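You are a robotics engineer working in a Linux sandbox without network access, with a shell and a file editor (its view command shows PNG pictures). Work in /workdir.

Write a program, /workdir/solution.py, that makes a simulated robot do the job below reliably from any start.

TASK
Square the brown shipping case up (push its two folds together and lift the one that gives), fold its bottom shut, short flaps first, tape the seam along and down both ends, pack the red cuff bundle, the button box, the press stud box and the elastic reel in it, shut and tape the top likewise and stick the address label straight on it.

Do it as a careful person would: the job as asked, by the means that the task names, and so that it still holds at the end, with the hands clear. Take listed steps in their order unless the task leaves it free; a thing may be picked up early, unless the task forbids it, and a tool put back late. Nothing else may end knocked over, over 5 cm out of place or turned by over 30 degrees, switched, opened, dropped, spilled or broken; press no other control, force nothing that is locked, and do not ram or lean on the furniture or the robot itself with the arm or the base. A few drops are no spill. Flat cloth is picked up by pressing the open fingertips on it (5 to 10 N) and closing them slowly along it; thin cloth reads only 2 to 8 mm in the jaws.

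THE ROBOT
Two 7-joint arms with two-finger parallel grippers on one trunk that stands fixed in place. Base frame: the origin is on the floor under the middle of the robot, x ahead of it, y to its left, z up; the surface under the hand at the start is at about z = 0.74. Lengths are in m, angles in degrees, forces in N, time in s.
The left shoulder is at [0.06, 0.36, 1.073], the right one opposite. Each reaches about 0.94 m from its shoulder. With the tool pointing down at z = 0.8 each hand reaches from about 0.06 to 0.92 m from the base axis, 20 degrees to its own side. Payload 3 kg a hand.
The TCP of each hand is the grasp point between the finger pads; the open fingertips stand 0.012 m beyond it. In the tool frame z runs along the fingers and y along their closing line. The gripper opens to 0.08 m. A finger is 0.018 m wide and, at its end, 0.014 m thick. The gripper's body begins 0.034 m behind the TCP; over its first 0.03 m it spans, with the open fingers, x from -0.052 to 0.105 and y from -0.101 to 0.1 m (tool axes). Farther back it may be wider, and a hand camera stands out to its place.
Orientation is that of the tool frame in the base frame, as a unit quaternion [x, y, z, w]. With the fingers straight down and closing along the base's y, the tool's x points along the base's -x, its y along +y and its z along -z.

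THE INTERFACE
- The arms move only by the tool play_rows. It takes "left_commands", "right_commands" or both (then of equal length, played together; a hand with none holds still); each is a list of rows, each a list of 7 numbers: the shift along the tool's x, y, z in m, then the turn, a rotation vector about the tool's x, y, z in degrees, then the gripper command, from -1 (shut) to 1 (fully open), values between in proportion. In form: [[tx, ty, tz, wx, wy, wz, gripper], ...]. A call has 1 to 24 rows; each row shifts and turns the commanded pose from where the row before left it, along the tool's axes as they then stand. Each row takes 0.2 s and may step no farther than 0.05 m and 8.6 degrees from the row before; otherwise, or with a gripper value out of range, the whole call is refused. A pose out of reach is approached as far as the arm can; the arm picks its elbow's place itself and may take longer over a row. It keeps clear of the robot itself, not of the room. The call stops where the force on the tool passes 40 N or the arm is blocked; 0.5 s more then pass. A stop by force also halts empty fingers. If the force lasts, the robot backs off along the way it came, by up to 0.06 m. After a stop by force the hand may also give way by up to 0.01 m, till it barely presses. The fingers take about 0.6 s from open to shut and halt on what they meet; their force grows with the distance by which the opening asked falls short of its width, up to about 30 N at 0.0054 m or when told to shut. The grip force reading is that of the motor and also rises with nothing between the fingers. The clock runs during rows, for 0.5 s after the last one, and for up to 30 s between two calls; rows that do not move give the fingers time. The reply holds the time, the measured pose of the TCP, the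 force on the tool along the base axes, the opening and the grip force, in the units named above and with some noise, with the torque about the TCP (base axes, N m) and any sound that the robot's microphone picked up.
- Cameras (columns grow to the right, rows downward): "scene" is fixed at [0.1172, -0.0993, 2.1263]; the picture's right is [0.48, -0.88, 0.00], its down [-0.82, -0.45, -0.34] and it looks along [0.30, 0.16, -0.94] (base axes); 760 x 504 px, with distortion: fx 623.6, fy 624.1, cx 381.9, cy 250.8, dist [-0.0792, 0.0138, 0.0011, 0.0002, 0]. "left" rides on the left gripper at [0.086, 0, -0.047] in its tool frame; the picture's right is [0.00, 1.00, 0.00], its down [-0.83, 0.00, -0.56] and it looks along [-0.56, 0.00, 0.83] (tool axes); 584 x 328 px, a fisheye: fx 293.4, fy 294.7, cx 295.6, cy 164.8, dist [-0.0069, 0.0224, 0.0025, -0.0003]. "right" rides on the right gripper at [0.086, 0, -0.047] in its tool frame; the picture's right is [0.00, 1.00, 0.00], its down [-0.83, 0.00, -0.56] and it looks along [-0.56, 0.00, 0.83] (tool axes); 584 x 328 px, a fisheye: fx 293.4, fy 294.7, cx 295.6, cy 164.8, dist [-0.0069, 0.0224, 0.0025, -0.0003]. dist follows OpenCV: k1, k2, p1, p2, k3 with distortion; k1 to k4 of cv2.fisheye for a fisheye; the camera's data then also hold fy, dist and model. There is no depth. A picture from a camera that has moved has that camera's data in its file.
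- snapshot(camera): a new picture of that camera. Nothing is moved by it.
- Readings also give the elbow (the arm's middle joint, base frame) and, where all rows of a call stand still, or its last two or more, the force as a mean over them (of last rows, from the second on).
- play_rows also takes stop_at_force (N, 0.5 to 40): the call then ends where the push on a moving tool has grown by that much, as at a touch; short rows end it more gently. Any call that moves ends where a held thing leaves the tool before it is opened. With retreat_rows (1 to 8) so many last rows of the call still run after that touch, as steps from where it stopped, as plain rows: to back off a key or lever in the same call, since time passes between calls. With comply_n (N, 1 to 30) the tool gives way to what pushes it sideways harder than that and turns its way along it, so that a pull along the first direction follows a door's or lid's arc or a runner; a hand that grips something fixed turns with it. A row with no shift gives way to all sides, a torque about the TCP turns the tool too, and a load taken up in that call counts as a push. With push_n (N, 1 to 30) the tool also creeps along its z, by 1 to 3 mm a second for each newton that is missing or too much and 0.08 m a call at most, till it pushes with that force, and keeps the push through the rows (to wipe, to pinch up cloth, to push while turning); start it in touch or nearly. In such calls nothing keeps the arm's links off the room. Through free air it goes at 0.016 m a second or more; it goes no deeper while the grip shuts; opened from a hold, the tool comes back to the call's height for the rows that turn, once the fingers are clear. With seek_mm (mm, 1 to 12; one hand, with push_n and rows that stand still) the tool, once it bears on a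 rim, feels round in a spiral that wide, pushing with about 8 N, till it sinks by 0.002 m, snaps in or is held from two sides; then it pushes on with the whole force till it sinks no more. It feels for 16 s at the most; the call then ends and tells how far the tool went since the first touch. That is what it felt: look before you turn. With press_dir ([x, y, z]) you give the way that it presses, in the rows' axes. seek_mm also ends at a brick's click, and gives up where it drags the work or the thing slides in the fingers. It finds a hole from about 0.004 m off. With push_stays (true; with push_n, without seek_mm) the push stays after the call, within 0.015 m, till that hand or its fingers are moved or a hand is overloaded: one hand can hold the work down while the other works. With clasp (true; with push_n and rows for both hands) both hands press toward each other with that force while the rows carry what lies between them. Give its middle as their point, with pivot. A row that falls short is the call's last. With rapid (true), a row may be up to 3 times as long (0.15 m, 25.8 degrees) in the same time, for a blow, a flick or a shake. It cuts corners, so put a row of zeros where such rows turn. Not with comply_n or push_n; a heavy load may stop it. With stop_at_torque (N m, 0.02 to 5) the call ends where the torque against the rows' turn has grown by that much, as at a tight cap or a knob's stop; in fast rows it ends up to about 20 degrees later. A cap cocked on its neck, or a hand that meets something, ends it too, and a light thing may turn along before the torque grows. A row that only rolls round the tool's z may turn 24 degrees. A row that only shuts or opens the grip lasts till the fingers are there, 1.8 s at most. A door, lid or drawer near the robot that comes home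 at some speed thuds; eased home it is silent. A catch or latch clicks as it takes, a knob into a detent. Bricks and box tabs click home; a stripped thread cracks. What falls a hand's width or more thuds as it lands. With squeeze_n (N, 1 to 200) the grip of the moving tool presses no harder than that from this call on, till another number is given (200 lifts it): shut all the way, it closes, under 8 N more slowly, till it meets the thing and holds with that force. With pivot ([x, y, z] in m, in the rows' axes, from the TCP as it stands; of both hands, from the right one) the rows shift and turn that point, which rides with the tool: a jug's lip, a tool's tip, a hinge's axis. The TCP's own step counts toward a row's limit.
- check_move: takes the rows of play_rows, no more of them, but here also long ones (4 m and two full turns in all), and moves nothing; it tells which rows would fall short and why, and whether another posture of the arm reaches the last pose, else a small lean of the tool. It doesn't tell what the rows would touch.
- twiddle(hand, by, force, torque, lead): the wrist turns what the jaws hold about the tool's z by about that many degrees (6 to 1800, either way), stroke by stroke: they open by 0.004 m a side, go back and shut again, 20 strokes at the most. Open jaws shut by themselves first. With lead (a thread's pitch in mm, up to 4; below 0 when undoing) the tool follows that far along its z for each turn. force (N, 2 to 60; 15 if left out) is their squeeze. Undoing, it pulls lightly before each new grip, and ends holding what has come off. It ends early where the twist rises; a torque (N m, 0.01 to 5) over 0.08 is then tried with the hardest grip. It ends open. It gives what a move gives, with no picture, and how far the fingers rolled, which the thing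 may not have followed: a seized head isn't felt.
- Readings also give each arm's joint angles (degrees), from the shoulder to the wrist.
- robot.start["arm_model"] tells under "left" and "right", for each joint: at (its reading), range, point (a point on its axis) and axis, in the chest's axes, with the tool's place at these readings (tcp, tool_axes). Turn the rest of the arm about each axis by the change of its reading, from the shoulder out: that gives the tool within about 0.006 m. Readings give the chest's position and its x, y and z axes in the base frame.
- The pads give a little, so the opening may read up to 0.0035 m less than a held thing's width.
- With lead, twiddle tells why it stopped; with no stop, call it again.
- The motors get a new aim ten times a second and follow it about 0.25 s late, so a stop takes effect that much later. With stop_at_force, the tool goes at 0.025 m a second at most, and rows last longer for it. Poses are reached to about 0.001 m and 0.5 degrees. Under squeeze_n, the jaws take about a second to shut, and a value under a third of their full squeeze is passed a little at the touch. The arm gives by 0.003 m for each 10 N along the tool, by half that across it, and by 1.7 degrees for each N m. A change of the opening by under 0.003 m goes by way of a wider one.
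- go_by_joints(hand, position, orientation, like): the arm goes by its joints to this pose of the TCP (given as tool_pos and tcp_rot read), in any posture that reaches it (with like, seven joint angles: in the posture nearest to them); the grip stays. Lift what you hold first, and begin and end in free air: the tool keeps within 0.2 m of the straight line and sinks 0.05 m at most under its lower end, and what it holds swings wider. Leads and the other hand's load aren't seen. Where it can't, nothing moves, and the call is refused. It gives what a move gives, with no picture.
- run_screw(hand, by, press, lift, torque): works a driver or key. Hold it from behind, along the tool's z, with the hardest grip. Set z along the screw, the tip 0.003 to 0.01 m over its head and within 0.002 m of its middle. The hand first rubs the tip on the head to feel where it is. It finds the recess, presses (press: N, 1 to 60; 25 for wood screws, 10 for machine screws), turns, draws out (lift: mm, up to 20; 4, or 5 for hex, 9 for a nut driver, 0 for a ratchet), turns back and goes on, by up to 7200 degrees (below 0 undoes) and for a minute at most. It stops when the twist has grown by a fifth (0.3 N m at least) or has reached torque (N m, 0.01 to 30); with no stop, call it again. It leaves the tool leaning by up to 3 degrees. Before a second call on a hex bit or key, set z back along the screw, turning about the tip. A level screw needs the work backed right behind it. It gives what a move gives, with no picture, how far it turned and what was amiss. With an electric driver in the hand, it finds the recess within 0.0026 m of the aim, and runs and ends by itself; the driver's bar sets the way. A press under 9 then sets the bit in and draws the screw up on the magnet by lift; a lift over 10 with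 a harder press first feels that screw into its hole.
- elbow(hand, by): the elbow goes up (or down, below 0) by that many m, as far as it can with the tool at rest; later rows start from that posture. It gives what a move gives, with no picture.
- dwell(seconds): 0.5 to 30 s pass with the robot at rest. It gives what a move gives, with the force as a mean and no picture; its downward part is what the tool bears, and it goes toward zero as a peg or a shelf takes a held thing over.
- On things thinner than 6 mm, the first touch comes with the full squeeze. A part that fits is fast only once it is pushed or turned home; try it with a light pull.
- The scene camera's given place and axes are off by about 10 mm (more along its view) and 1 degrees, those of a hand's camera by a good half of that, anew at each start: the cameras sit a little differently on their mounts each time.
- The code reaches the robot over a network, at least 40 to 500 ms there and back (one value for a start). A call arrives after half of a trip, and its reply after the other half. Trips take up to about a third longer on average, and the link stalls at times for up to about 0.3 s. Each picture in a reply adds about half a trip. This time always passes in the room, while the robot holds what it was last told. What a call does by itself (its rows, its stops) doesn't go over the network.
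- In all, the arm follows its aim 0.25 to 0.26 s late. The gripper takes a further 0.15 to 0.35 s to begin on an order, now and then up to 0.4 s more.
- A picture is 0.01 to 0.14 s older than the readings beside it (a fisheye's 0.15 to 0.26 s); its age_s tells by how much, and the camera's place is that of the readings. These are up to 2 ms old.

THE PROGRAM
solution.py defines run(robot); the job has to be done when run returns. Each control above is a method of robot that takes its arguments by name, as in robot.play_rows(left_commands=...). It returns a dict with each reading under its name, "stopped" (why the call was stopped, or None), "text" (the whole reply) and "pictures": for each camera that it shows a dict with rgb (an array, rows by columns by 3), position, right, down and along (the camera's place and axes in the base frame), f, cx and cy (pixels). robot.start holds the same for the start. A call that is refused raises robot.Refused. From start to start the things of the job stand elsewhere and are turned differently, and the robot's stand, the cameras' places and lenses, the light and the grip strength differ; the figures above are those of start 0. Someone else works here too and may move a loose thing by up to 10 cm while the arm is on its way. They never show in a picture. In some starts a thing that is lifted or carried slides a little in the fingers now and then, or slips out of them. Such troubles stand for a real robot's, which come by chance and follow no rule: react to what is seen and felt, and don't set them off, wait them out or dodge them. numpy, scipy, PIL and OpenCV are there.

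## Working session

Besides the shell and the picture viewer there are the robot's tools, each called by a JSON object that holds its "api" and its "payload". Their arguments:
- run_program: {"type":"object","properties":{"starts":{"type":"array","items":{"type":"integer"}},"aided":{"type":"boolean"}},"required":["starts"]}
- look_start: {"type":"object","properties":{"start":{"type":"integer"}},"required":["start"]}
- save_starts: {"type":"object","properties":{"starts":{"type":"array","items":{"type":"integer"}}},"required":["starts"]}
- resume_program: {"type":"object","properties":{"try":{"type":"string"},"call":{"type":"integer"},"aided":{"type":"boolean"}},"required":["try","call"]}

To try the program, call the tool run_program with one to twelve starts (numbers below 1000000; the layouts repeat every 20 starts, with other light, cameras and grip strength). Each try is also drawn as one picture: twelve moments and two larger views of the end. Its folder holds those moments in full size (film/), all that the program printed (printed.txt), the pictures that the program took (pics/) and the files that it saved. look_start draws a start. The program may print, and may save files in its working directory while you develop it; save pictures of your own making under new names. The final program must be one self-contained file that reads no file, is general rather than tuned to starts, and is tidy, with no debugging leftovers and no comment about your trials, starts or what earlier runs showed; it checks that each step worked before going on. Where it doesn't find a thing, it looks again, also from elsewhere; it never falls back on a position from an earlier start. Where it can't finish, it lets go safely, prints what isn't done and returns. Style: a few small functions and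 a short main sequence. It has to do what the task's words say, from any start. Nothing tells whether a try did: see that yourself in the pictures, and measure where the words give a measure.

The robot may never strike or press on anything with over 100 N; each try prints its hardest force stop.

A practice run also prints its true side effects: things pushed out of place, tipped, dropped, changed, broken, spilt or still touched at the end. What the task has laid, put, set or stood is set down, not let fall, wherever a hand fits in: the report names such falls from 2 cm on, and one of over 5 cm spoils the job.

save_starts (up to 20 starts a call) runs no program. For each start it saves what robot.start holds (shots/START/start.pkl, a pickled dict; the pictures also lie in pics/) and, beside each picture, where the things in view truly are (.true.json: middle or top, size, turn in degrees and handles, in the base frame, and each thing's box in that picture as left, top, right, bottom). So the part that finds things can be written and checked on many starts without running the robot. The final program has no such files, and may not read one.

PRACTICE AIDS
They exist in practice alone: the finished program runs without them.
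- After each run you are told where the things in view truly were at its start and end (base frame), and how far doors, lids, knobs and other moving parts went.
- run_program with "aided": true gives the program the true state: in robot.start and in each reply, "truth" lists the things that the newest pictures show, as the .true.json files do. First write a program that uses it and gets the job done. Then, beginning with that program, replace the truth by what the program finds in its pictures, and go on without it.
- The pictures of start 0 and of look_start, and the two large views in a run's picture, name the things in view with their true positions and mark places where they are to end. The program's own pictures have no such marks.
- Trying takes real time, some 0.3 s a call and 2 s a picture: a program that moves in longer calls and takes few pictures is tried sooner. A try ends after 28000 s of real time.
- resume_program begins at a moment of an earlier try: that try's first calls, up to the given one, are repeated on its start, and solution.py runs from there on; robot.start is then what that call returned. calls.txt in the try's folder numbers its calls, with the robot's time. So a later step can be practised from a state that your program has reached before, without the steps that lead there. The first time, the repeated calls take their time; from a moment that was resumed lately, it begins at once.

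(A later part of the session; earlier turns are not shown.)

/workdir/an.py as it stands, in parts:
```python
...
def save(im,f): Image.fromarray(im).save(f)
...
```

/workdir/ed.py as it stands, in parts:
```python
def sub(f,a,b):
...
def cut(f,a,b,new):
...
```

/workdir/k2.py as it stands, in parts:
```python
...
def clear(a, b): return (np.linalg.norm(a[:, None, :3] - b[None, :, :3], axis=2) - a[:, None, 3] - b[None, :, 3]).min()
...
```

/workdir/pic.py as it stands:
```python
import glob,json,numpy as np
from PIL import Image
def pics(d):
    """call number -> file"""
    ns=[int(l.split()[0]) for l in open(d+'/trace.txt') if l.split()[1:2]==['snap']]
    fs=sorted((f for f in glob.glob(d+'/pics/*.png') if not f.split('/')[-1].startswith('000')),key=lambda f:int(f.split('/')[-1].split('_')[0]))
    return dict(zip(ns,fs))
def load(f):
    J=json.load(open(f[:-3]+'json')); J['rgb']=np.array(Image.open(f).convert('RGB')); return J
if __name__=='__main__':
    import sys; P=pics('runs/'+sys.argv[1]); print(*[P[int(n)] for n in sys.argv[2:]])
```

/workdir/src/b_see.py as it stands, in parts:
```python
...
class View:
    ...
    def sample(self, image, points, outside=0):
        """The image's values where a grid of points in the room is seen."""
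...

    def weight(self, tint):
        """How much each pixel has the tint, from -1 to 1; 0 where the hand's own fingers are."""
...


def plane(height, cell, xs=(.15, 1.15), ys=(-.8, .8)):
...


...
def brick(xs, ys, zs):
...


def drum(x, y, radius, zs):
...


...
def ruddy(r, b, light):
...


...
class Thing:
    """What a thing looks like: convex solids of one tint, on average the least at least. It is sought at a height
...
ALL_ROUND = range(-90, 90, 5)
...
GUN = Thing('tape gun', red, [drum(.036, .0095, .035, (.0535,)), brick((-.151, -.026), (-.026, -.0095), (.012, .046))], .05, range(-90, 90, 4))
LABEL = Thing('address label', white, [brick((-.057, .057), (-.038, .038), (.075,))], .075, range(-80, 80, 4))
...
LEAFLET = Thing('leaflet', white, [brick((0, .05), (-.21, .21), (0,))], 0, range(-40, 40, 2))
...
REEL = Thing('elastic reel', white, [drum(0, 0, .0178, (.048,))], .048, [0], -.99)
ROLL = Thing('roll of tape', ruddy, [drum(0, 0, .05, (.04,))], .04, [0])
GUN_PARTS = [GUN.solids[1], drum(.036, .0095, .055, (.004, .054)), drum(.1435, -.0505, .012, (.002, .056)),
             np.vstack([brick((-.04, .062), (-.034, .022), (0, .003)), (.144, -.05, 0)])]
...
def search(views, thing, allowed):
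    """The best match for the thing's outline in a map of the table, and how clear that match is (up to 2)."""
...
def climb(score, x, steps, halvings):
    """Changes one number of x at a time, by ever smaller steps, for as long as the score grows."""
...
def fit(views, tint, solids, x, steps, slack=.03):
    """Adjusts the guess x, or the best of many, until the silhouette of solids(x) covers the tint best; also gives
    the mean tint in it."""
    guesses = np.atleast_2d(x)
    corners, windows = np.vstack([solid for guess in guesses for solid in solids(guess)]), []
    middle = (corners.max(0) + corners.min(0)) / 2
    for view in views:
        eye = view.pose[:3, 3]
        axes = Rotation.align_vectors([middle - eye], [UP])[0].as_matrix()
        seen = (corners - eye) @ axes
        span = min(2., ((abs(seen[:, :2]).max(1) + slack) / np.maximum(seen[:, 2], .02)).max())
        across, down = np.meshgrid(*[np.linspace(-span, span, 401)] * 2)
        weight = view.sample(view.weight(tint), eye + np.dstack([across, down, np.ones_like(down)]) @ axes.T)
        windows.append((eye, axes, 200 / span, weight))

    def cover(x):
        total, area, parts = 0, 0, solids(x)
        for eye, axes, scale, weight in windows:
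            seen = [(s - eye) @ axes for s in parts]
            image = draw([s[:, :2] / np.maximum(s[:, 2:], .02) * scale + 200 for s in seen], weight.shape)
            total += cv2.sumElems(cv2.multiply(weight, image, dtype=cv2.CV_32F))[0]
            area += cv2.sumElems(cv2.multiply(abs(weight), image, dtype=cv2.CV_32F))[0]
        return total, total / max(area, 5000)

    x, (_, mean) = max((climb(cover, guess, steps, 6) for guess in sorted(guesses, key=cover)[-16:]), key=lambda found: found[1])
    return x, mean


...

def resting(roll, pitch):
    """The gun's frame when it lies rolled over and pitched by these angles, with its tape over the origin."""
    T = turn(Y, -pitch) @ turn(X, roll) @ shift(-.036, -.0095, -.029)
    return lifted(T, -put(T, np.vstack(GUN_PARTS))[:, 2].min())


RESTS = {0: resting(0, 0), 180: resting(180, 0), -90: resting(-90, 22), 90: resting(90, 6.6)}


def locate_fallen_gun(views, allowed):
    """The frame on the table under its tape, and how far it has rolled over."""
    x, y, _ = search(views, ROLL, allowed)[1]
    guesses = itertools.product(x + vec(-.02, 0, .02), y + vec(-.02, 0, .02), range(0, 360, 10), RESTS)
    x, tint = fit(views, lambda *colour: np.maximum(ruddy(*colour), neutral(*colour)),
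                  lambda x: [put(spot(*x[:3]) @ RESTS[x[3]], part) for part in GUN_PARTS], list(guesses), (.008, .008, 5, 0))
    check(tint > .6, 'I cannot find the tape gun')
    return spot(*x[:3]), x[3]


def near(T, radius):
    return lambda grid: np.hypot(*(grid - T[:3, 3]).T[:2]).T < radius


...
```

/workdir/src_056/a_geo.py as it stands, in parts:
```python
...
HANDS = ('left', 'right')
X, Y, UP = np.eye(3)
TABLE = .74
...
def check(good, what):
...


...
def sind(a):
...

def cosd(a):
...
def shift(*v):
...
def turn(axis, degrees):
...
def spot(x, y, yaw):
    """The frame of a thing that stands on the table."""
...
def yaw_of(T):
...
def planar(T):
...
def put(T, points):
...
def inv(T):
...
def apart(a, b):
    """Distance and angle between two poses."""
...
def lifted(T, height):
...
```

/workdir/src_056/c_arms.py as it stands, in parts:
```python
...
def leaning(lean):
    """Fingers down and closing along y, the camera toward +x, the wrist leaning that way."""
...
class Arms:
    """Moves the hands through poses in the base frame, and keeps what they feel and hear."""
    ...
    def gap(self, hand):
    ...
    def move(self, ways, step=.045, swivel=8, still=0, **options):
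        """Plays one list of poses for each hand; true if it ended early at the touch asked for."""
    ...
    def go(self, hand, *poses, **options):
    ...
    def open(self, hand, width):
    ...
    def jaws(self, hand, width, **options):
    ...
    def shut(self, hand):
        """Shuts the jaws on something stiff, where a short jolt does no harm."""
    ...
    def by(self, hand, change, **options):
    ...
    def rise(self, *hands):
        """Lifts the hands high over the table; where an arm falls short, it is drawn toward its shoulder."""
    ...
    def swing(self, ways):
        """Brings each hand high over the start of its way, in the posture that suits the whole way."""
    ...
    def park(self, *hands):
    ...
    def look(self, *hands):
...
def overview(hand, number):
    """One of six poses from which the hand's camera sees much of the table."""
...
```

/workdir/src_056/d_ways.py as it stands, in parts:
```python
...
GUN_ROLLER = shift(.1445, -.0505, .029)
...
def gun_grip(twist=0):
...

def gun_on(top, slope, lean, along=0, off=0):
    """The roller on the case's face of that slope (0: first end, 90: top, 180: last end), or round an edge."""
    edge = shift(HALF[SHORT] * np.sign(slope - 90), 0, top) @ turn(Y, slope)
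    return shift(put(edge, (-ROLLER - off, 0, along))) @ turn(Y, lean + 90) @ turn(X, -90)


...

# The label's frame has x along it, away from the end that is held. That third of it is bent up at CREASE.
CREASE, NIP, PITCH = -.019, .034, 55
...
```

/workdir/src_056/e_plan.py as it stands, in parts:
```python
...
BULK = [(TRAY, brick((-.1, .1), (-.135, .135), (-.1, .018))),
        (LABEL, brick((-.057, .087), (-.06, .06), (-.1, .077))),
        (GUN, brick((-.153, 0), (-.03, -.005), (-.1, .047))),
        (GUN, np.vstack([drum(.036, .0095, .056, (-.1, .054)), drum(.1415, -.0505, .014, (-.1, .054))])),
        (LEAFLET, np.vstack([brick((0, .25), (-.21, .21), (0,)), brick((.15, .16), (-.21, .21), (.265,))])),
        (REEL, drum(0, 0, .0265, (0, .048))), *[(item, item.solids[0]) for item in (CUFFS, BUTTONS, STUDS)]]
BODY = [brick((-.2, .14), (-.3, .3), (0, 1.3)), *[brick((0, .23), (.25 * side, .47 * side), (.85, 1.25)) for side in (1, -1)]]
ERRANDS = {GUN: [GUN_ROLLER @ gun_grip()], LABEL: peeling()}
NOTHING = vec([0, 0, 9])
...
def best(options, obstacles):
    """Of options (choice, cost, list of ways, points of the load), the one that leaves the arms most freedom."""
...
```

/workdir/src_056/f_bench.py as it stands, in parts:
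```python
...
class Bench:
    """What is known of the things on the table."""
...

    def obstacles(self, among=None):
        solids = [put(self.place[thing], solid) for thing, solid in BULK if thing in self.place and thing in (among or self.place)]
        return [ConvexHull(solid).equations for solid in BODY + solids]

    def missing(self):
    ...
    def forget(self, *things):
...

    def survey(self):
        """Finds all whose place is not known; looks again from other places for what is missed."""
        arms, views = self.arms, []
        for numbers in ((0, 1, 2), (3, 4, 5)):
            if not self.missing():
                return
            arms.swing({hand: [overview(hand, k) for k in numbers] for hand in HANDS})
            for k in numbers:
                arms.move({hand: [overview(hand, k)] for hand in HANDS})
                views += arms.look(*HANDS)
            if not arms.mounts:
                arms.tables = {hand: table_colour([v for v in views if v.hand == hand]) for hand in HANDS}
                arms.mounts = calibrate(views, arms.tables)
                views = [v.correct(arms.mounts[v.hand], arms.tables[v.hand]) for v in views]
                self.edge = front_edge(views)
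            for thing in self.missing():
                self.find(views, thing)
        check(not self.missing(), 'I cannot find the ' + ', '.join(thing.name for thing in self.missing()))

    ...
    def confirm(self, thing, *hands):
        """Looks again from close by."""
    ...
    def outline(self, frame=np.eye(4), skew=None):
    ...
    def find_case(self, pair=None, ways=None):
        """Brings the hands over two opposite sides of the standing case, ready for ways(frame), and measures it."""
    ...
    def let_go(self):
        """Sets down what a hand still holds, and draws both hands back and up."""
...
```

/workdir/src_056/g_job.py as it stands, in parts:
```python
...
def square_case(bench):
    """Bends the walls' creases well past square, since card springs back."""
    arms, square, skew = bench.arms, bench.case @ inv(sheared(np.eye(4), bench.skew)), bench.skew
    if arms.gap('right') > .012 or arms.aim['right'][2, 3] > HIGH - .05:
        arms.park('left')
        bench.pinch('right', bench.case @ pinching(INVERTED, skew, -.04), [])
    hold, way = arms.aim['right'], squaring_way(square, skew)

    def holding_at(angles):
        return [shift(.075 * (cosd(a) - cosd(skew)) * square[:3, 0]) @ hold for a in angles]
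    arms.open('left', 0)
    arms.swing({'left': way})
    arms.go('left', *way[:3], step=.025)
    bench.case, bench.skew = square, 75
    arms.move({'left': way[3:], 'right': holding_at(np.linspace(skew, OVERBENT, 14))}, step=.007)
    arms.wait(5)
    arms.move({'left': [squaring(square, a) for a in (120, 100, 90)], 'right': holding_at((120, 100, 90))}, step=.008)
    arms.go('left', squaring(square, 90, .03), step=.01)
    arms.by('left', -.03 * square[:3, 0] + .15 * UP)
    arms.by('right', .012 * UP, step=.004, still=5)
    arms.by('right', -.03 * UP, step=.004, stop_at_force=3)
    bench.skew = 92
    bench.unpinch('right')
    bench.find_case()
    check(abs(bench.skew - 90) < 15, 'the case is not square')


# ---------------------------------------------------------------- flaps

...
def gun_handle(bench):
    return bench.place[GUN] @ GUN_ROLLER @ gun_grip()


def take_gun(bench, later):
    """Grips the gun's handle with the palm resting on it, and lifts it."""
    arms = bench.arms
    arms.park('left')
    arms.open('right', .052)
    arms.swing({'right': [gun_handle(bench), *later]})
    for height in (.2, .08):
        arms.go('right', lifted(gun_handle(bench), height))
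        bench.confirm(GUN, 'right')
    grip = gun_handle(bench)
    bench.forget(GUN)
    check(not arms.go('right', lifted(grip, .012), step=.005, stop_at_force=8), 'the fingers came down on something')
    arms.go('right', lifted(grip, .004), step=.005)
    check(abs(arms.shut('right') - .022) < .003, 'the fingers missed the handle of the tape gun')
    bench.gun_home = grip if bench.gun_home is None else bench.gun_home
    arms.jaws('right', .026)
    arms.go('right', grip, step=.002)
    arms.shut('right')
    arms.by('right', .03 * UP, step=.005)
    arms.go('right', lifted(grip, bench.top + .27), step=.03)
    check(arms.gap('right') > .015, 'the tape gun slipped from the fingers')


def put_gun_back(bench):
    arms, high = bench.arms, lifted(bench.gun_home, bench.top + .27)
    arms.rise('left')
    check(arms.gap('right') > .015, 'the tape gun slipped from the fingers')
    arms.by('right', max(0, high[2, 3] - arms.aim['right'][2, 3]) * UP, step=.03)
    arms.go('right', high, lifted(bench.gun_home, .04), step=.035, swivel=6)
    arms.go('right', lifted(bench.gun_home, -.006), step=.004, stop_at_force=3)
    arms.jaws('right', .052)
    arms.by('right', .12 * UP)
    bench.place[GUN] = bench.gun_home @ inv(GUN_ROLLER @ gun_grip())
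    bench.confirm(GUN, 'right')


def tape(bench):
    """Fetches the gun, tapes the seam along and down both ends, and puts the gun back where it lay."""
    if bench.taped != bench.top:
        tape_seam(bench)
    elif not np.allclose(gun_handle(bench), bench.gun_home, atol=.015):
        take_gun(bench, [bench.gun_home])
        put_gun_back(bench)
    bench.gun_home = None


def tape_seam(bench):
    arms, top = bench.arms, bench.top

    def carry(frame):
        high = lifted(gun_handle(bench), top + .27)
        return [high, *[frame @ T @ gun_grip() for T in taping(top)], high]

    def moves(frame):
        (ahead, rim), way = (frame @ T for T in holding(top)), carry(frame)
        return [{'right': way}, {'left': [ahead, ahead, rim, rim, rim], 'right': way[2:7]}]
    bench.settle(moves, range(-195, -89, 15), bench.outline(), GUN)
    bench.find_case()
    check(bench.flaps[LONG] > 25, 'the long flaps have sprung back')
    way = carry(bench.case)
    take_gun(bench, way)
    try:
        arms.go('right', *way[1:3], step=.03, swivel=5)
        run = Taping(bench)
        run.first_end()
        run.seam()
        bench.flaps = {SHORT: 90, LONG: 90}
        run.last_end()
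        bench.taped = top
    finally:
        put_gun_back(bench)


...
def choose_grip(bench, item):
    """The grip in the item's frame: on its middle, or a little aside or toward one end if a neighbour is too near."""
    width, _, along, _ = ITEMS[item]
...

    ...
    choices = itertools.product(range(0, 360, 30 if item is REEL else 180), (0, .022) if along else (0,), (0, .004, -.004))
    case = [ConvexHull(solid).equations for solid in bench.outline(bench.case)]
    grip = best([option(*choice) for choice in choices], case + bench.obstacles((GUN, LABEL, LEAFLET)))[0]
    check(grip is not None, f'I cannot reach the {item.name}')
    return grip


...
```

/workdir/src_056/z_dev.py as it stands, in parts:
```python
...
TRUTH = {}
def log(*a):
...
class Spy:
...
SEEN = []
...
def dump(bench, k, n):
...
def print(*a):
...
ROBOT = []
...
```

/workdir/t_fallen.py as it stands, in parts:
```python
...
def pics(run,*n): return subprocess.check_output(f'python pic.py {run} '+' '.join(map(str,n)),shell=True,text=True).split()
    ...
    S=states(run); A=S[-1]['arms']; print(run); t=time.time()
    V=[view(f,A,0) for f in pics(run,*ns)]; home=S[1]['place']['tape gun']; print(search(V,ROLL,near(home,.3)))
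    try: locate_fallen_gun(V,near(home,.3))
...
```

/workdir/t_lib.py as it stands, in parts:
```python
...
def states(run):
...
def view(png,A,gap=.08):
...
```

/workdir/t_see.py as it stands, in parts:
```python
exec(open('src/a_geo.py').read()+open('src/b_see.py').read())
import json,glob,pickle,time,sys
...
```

View /tmp/m.png

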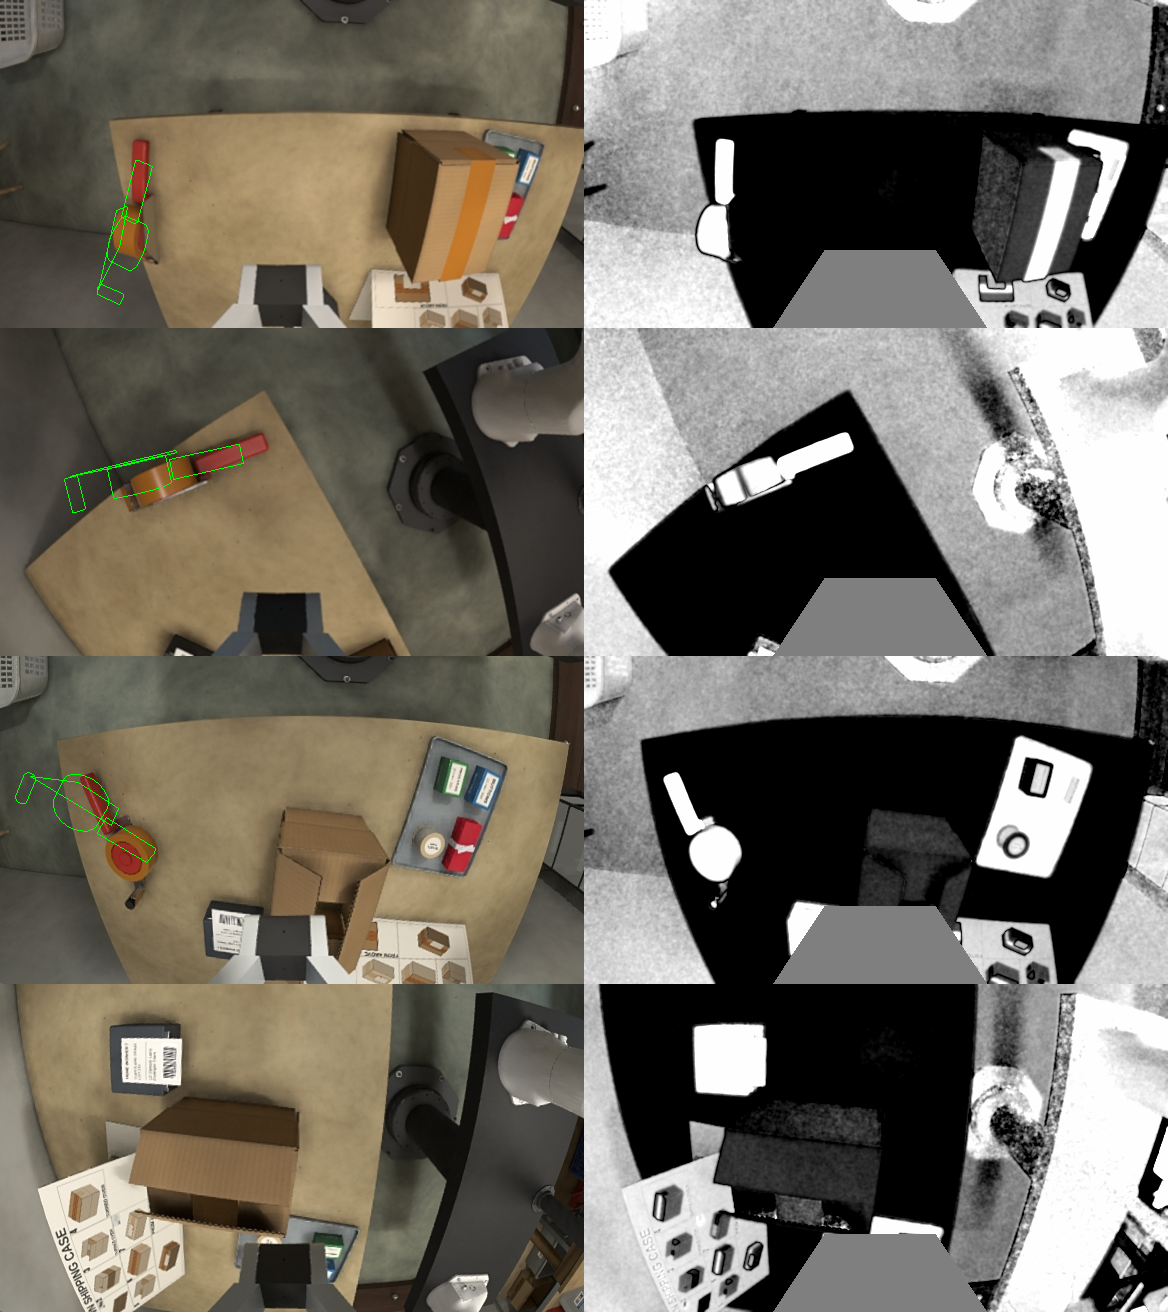

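```bash
cd /workdir && cat > /tmp/a.py <<'E'
exec(open('/workdir/t_fallen.py').read().split("if __name__")[0])
out=[]
for run,ns in (('053_start87',(181,185,189)),('056_start141',(481,485,489,495,499,503))):
    S=states(run); A=S[-1]['arms']; V=[view(f,A,0) for f in pics(run,*ns)]; grid=plane(.04,.004); print(planar(S[1]['place']['tape gun']))
    maps = np.array([v.sample(v.weight(ruddy), grid, np.nan) for v in V])
    chart = np.float32(np.nansum(maps, 0) / np.maximum(np.isfinite(maps).sum(0), 1))
    out.append(np.hstack([np.uint8(127+127*np.nan_to_num(m))[:,:250] for m in [*maps[:3],chart]]))
Image.fromarray(np.vstack(out)).save('/tmp/m.png')
E
python /tmp/a.py
```

```text
[ 0.609 -0.558 12.25 ]
[ 0.57  -0.436 21.75 ]
```

View /tmp/m.png

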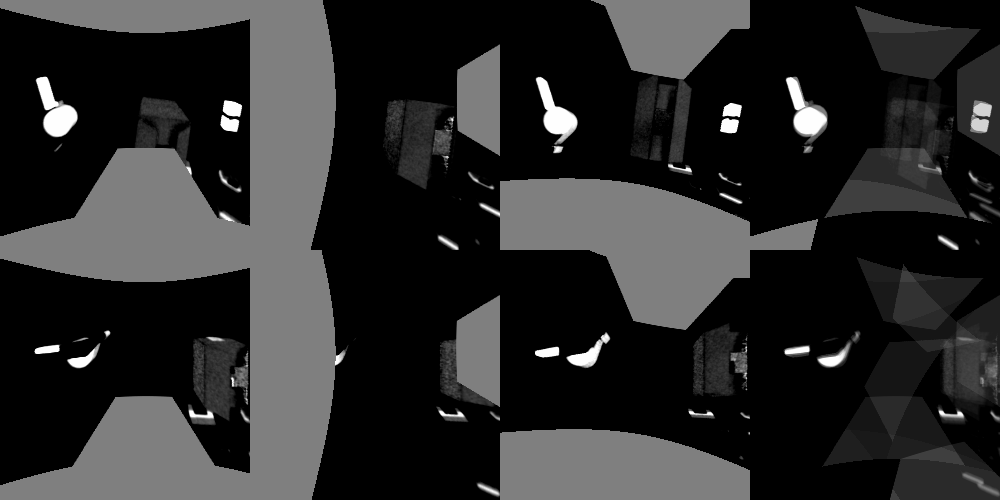

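```bash
cd /workdir && python - <<'E'
from ed import *
sub('b_see.py','''ROLL = Thing('roll of tape', ruddy, [drum(0, 0, .05, (.04,))], .04, [0])
''','''HANDLE = Thing('handle', ruddy, [brick((-.062, .062), (-.014, .014), (.03,))], .03, ALL_ROUND)
''')
sub('b_see.py',"sorted(guesses, key=cover)[-16:])","guesses)")
cut('b_see.py','def resting(','def near(','''def resting(roll, pitch):
    """The gun's frame when it lies rolled over and pitched by these angles, with its handle over the origin."""
    T = turn(Y, -pitch) @ turn(X, roll) @ shift(.0885, .0178, -.029)
    return lifted(T, -put(T, np.vstack(GUN_PARTS))[:, 2].min())


RESTS = {0: resting(0, 0), 180: resting(180, 0), -90: resting(-90, 22), 90: resting(90, 6.6)}


def locate_fallen_gun(views, allowed):
    """The frame on the table under its handle, and how far it has rolled over."""
    x, y, yaw = search(views, HANDLE, allowed)[1]
    x, tint = fit(views, lambda r, b, light: np.maximum(ruddy(r, b, light), np.minimum(12 * b - 1.2, 0)),
                  lambda x: [put(spot(*x[:3]) @ RESTS[x[3]], part) for part in GUN_PARTS],
                  list(itertools.product([x], [y], (yaw, yaw + 180), RESTS)), (.008, .008, 5, 0))
    check(tint > .4, 'I cannot find the tape gun')
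    return spot(*x[:3]), x[3]


''')
E
sed -i 's/search(V,ROLL/search(V,HANDLE/' t_fallen.py && python - <<'E'
s=open('/workdir/t_fallen.py').read()
s=s.replace("if __name__","_climb=climb\ndef climb(*a):\n    x,b=_climb(*a); print('   ',x,f'{b[0]/1e4:.0f} {b[1]:.2f}'); return x,b\nif __name__")
open('/workdir/t_fallen.py','w').write(s)
E
python t_fallen.py
```

```text
056_start141
(np.float32(1.2044632), array([  0.55 ,  -0.612, -85.   ]))
    [  0.55   -0.611 -83.438   0.   ] 102 0.98
    [  0.55   -0.607 -83.125 180.   ] 102 0.99
    [  0.554  -0.638 -79.844 -90.   ] 84 0.67
    [  0.55  -0.63 -85.    90.  ] 84 0.64
    [ 0.553 -0.608 76.25   0.   ] 68 0.11
    [  0.55   -0.608  98.125 180.   ] 322 0.71
    [  0.551  -0.604  88.75  -90.   ] 87 0.18
    [ 0.553 -0.602 84.844 90.   ] 52 0.09
(array([  0.55 ,  -0.608,  98.125, 180.   ]), 0.7091623701249514)
12s
055_start133
(np.float32(1.1912578), array([  0.578,  -0.524, -15.   ]))
    [  0.613  -0.546 -40.625   0.   ] 261 0.59
    [  0.598  -0.532 -22.344 180.   ] 330 0.68
    [  0.6    -0.532 -19.844 -90.   ] 330 0.62
    [  0.582  -0.534 -20.625  90.   ] 372 0.65
    [  0.555  -0.518 170.156   0.   ] 71 0.29
    [  0.542  -0.518 174.375 180.   ] 65 0.32
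    [  0.564  -0.523 165.625 -90.   ] 41 0.13
    [  0.56   -0.526 165.781  90.   ] 83 0.29
(array([  0.582,  -0.534, -20.625,  90.   ]), 0.6458881305470535)
14s
056_start144
(np.float32(1.2088275), array([ 0.39, -0.54,  5.  ]))
    [ 0.398 -0.537  5.156  0.   ] 289 0.80
    [  0.392  -0.533  25.312 180.   ] 174 0.41
    [  0.394  -0.534  24.375 -90.   ] 196 0.50
    [ 0.404 -0.538 21.25  90.   ] 140 0.35
    [  0.401  -0.536 185.625   0.   ] 77 0.85
    [  0.403  -0.538 186.875 180.   ] 77 0.83
    [  0.406  -0.535 176.875 -90.   ] 72 0.70
    [  0.405  -0.543 183.438  90.   ] 74 0.72
(array([ 0.398, -0.537,  5.156,  0.   ]), 0.8027036151221921)
7s
056_start142
(np.float32(1.4520262), array([ 0.418, -0.468, 15.   ]))
    [ 0.423 -0.465 13.438  0.   ] 376 0.81
    [  0.419  -0.462  33.75  180.   ] 236 0.43
    [  0.422  -0.465  28.438 -90.   ] 220 0.44
    [ 0.429 -0.466 28.125 90.   ] 208 0.43
    [  0.425  -0.466 197.188   0.   ] 47 0.38
    [  0.406  -0.471 194.688 180.   ] 49 0.53
    [  0.421  -0.468 192.5   -90.   ] 39 0.29
    [  0.422  -0.472 195.625  90.   ] 52 0.42
(array([ 0.423, -0.465, 13.438,  0.   ]), 0.8075074615008553)
6s
053_start87
(np.float32(0.99276364), array([ 0.514, -0.632, 15.   ]))
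    [ 0.521 -0.627 16.406  0.   ] 309 0.83
    [  0.515  -0.621  35.625 180.   ] 204 0.48
    [  0.517  -0.624  37.969 -90.   ] 227 0.56
    [ 0.527 -0.628 35.    90.   ] 165 0.39
    [  0.504  -0.633 199.062   0.   ] -22 -0.13
    [  0.46   -0.645 194.375 180.   ] -13 -0.12
    [  0.477  -0.639 184.375 -90.   ] -24 -0.17
    [  0.493  -0.648 200.469  90.   ] -11 -0.07
(array([ 0.521, -0.627, 16.406,  0.   ]), 0.8270169498074981)
8s
```

```bash
cd /workdir && python - <<'E'
from ed import *
sub('d_ways.py','''def gun_on(top''','''GUN_GRIP = GUN_ROLLER @ gun_grip()


def gun_on(top''')
sub('d_ways.py','''# The label's frame has x''','''def fallen_grip(roll, camera):
    """The grip on a fallen gun, in its frame: on the tail if it lies flat, on the roll of tape if it stands on edge."""
    point, up = ((.036, .0095, .029), .033) if roll % 180 else ((-.134, -.0178, .029), 0)
    return shift(point) @ turn(X, -roll) @ shift(0, 0, up) @ turn(UP, camera) @ leaning(0)


def righting(roll, camera, height=.26):
    """The hand's way from where the gun first meets the table till it lies, or all but lies, hub up at the origin.
    Held by the tail it hangs nose down, and swings out in the jaws as the hand goes back and down from that height."""
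    if roll % 180:
        side = np.sign(roll)
        return [shift(0, -.05 * side, 0) @ turn(X, -52 * side) @ shift(-.0885, -.029 * side, 0) @ RESTS[roll] @ fallen_grip(roll, camera)]
    angles = np.linspace(np.degrees(np.arccos(min(1, height / .285))), 84, 8)
    return [shift(.07 - .31 * (sind(a) - sind(angles[0])), -.0178, .285 * cosd(a)) @ turn(Y, lean) @ turn(UP, camera + roll) @ leaning(0)
            for a, lean in zip(angles, np.linspace(-50, 0, 8))]


# The label's frame has x''')
sub('e_plan.py','ERRANDS = {GUN: [GUN_ROLLER @ gun_grip()]','ERRANDS = {GUN: [GUN_GRIP]')
cut('f_bench.py','    def survey(self):','            if not arms.mounts:','''    def look_over(self, numbers):
        views = []
        self.arms.swing({hand: [overview(hand, k) for k in numbers] for hand in HANDS})
        for k in numbers:
            self.arms.move({hand: [overview(hand, k)] for hand in HANDS})
            views += self.arms.look(*HANDS)
        return views

    def survey(self):
        """Finds all whose place is not known; looks again from other places for what is missed."""
        arms, views = self.arms, []
        for numbers in ((0, 1, 2), (3, 4, 5)):
            if not self.missing():
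                return
            views += self.look_over(numbers)
''')
sub('g_job.py','''    return bench.place[GUN] @ GUN_ROLLER @ gun_grip()
''','''    return bench.place[GUN] @ GUN_GRIP
''')
sub('g_job.py','''    bench.gun_home = grip if bench.gun_home is None else bench.gun_home
''','''    bench.gun_home = grip @ inv(GUN_GRIP) if bench.gun_home is None else bench.gun_home
''')
cut('g_job.py','def put_gun_back','def tape_seam','''def put_gun_back(bench):
    arms, grip = bench.arms, bench.gun_home @ GUN_GRIP
    high = lifted(grip, bench.top + .27)
    arms.rise('left')
    check(arms.gap('right') > .015, 'the tape gun slipped from the fingers')
    arms.by('right', max(0, high[2, 3] - arms.aim['right'][2, 3]) * UP, step=.03)
    arms.go('right', high, lifted(grip, .04), step=.035, swivel=6)
    arms.go('right', lifted(grip, -.006), step=.004, stop_at_force=3)
    arms.jaws('right', .052)
    arms.by('right', .12 * UP)
    bench.place[GUN] = bench.gun_home
    bench.confirm(GUN, 'right')


def find_fallen_gun(bench):
    """Looks how the gun lies, and rights it unless that is much as before."""
    views = bench.look_over((0, 1, 2)) + bench.look_over((3, 4, 5))
    gun, roll = locate_fallen_gun([view for view in views if view.hand == 'right'], near(bench.gun_home, .45))
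    if apart(gun, bench.gun_home)[1] < 45:
        bench.place[GUN] = gun
    else:
        right_gun(bench, gun, roll)


def right_gun(bench, gun, roll):
    arms = bench.arms

    def option(camera, yaw, back):
        goal, grip = bench.gun_home @ shift(-back, 0, 0) @ turn(UP, yaw), gun @ fallen_grip(roll, camera)
        ways = [grip, lifted(grip, .4)], [goal @ T for T in righting(roll, camera)]
        return (goal, grip, camera), abs(yaw) / 10 + 50 * back, [{'right': way} for way in ways], put(goal @ shift(.03, 0, 0), GUN_PARTS[2])
    choices = itertools.product((0, 180), range(-30, 31, 15), (0, .05))
    choice = best([option(*c) for c in choices], bench.obstacles(case=True))[0]
    check(choice, 'I cannot reach the tape gun')
    goal, grip, camera = choice
    way = [goal @ T for T in righting(roll, camera)]
    arms.park('left')
    arms.open('right', .08 if roll % 180 else .05)
    arms.swing({'right': [grip]})
    arms.go('right', grip @ shift(0, 0, -.06))
    check(not arms.go('right', grip, step=.006, stop_at_force=8), 'the fingers came down on something')
    check(arms.shut('right') > .015, 'the fingers missed the tape gun')
    arms.go('right', lifted(grip, .4), step=.02)
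    arms.swing({'right': [lifted(way[0], .17), *way]})
    arms.go('right', lifted(way[0], .04), step=.025)
    check(arms.go('right', lifted(way[0], -.02), step=.005, stop_at_force=2.5), 'the tape gun did not meet the table')
    arms.go('right', arms.aim['right'], *[goal @ T for T in righting(roll, camera, arms.aim['right'][2, 3] - TABLE)[1:]], step=.01, swivel=3)
    arms.jaws('right', .08)
    arms.go('right', arms.aim['right'] @ shift(0, 0, -.07), step=.005)


def tape(bench):
    """Fetches the gun, tapes the seam along and down both ends, and puts the gun back where it lay."""
    if bench.taped != bench.top:
        tape_seam(bench)
    elif not np.allclose(gun_handle(bench), bench.gun_home @ GUN_GRIP, atol=.015):
        take_gun(bench, [bench.gun_home @ GUN_GRIP])
        put_gun_back(bench)
    bench.gun_home = None


''')
sub('f_bench.py','''    def obstacles(self, among=None):
        solids = [put(self.place[thing], solid) for thing, solid in BULK if thing in self.place and thing in (among or self.place)]
        return [ConvexHull(solid).equations for solid in BODY + solids]
''','''    def obstacles(self, among=None, case=False):
        solids = [put(self.place[thing], solid) for thing, solid in BULK if thing in self.place and thing in (among or self.place)]
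        return [ConvexHull(solid).equations for solid in BODY + solids + (self.outline(self.case) if case else [])]
''')
sub('g_job.py','''    case = [ConvexHull(solid).equations for solid in bench.outline(bench.case)]
    grip = best([option(*choice) for choice in choices], case + bench.obstacles((GUN, LABEL, LEAFLET)))[0]
''','''    grip = best([option(*choice) for choice in choices], bench.obstacles((GUN, LABEL, LEAFLET), case=True))[0]
''')
sub('g_job.py','''        bench.find_case()
    bench.arms.park(*HANDS)
''','''        bench.find_case()
    if bench.gun_home is not None and GUN not in bench.place:
        find_fallen_gun(bench)
    bench.arms.park(*HANDS)
''')
sub('b_see.py','''    """The frame on the table under its handle, and how far it has rolled over."""''','''    """Its frame, and how far it has rolled over."""''')
sub('b_see.py','''    return spot(*x[:3]), x[3]


def near''','''    return spot(*x[:3]) @ RESTS[x[3]], x[3]


def near''')
E
cat > dev/x_drop.py <<'E'
def true_gun():
    t = TRUTH.get('red tape gun'); return t and (t['centre'], t['yaw'], t['tilt'], t['handles'])
def spy_fallen(views, allowed, f=locate_fallen_gun):
    TRUTH.clear(); ROBOT[0].snapshot(camera='scene')
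    with open('fallen.pkl', 'ab') as o: pickle.dump(([(v.hand, v.gap, v.pose, cv2.imencode('.png', v.rgb)[1], v.focal, v.centre, v.lens) for v in views], BENCH[0].arms.tables, BENCH[0].gun_home, true_gun()), o)
    log('  TRUE', true_gun()); gun, roll = f(views, allowed); log('  SEEN', put(gun, (0, 0, .029)), f'{yaw_of(gun):.0f}', roll); return gun, roll
locate_fallen_gun = spy_fallen
BENCH = []
def run(robot):
    robot = Spy(robot); ROBOT[:] = [robot]; b = Bench(Arms(robot)); BENCH[:] = [b]; b.survey(); a = b.arms
    rng = np.random.default_rng(int(abs(b.place[GUN][0, 3]) * 1e6)); b.top = .0; b.case = spot(1.5, 0, 0); b.skew = 90
    for kind in rng.permutation(4):
        try:
            take_gun(b, [])
            roll, z = [(80, .125), (-80, .125), (rng.choice([-1, 1]) * 125, .18), (0, .035)][kind]
            opts = []
            for yaw in (range(100, 261, 20) if kind == 3 else range(-90, 91, 30)):
                for dy in (.03, .08):
                    T = spot(*put(b.gun_home, (.036, 0, 0))[:2] + (0, dy), yaw) @ shift(0, 0, z) @ turn(X, roll) @ shift(-.036, 0, -.029)
                    opts.append((T, rng.random() * 6, [{'right': [T @ GUN_GRIP]}], put(T, np.vstack(GUN_PARTS))))
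            T = best(opts, b.obstacles())[0] @ GUN_GRIP
            log('DROP', roll, 'call', robot.n); a.swing({'right': [T]}); a.go('right', T); a.jaws('right', .08); a.go('right', T @ shift(0, 0, -.07))
        except Exception as e: log('setup', repr(e)); b.let_go(); b.forget(GUN)
        for again in range(3):
            try:
                b.let_go(); find_fallen_gun(b); a.park(*HANDS)
                TRUTH.clear(); robot.snapshot(camera='scene'); log('  AFTER', true_gun(), 'home', planar(b.gun_home), 'call', robot.n)
                b.survey(); break
            except Exception as e: print('trouble', e)
        else: return
E
./mk add=dev/x_drop.py && python - <<'E'
exec(open('/workdir/t_lib.py').read())
for roll in RESTS:
    print(roll, RESTS[roll][:3,3], (RESTS[roll]@fallen_grip(roll,0))[:3,2:].T)
    for T in righting(roll,0)[::7]: print('   ',T[:3,3],T[:3,2],T[:3,0])
E
```

```text
1952 lines
0 [0.088 0.018 0.   ] [[ 0.    -0.    -1.   ]
 [-0.046  0.     0.029]]
    [ 0.07  -0.018  0.26 ] [ 0.766 -0.    -0.643] [0.643 0.    0.766]
    [-0.111 -0.018  0.03 ] [ 0. -0. -1.] [1. 0. 0.]
180 [ 0.088 -0.018  0.056] [[ 0.    -0.    -1.   ]
 [-0.046  0.     0.027]]
    [ 0.07  -0.018  0.26 ] [ 0.766  0.    -0.643] [-0.643  0.    -0.766]
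    [-0.111 -0.018  0.03 ] [ 0.  0. -1.] [-1.  0.  0.]
-90 [ 0.089 -0.029  0.05 ] [[ 0.375 -0.    -0.927]
 [ 0.113  0.     0.085]]
    [0.025 0.001 0.075] [ 0.375  0.731 -0.571] [ 0.927 -0.295  0.231]
90 [0.086 0.029 0.046] [[ 0.115 -0.    -0.993]
 [ 0.117  0.     0.092]]
    [0.028 0.005 0.079] [ 0.115 -0.783 -0.612] [0.993 0.091 0.071]
```

```bash
cd /workdir && sed -i 's/shift(.07 - .31/shift(.055 - .31/' src/d_ways.py && ./mk add=dev/x_drop.py
```

```text
1952 lines
```

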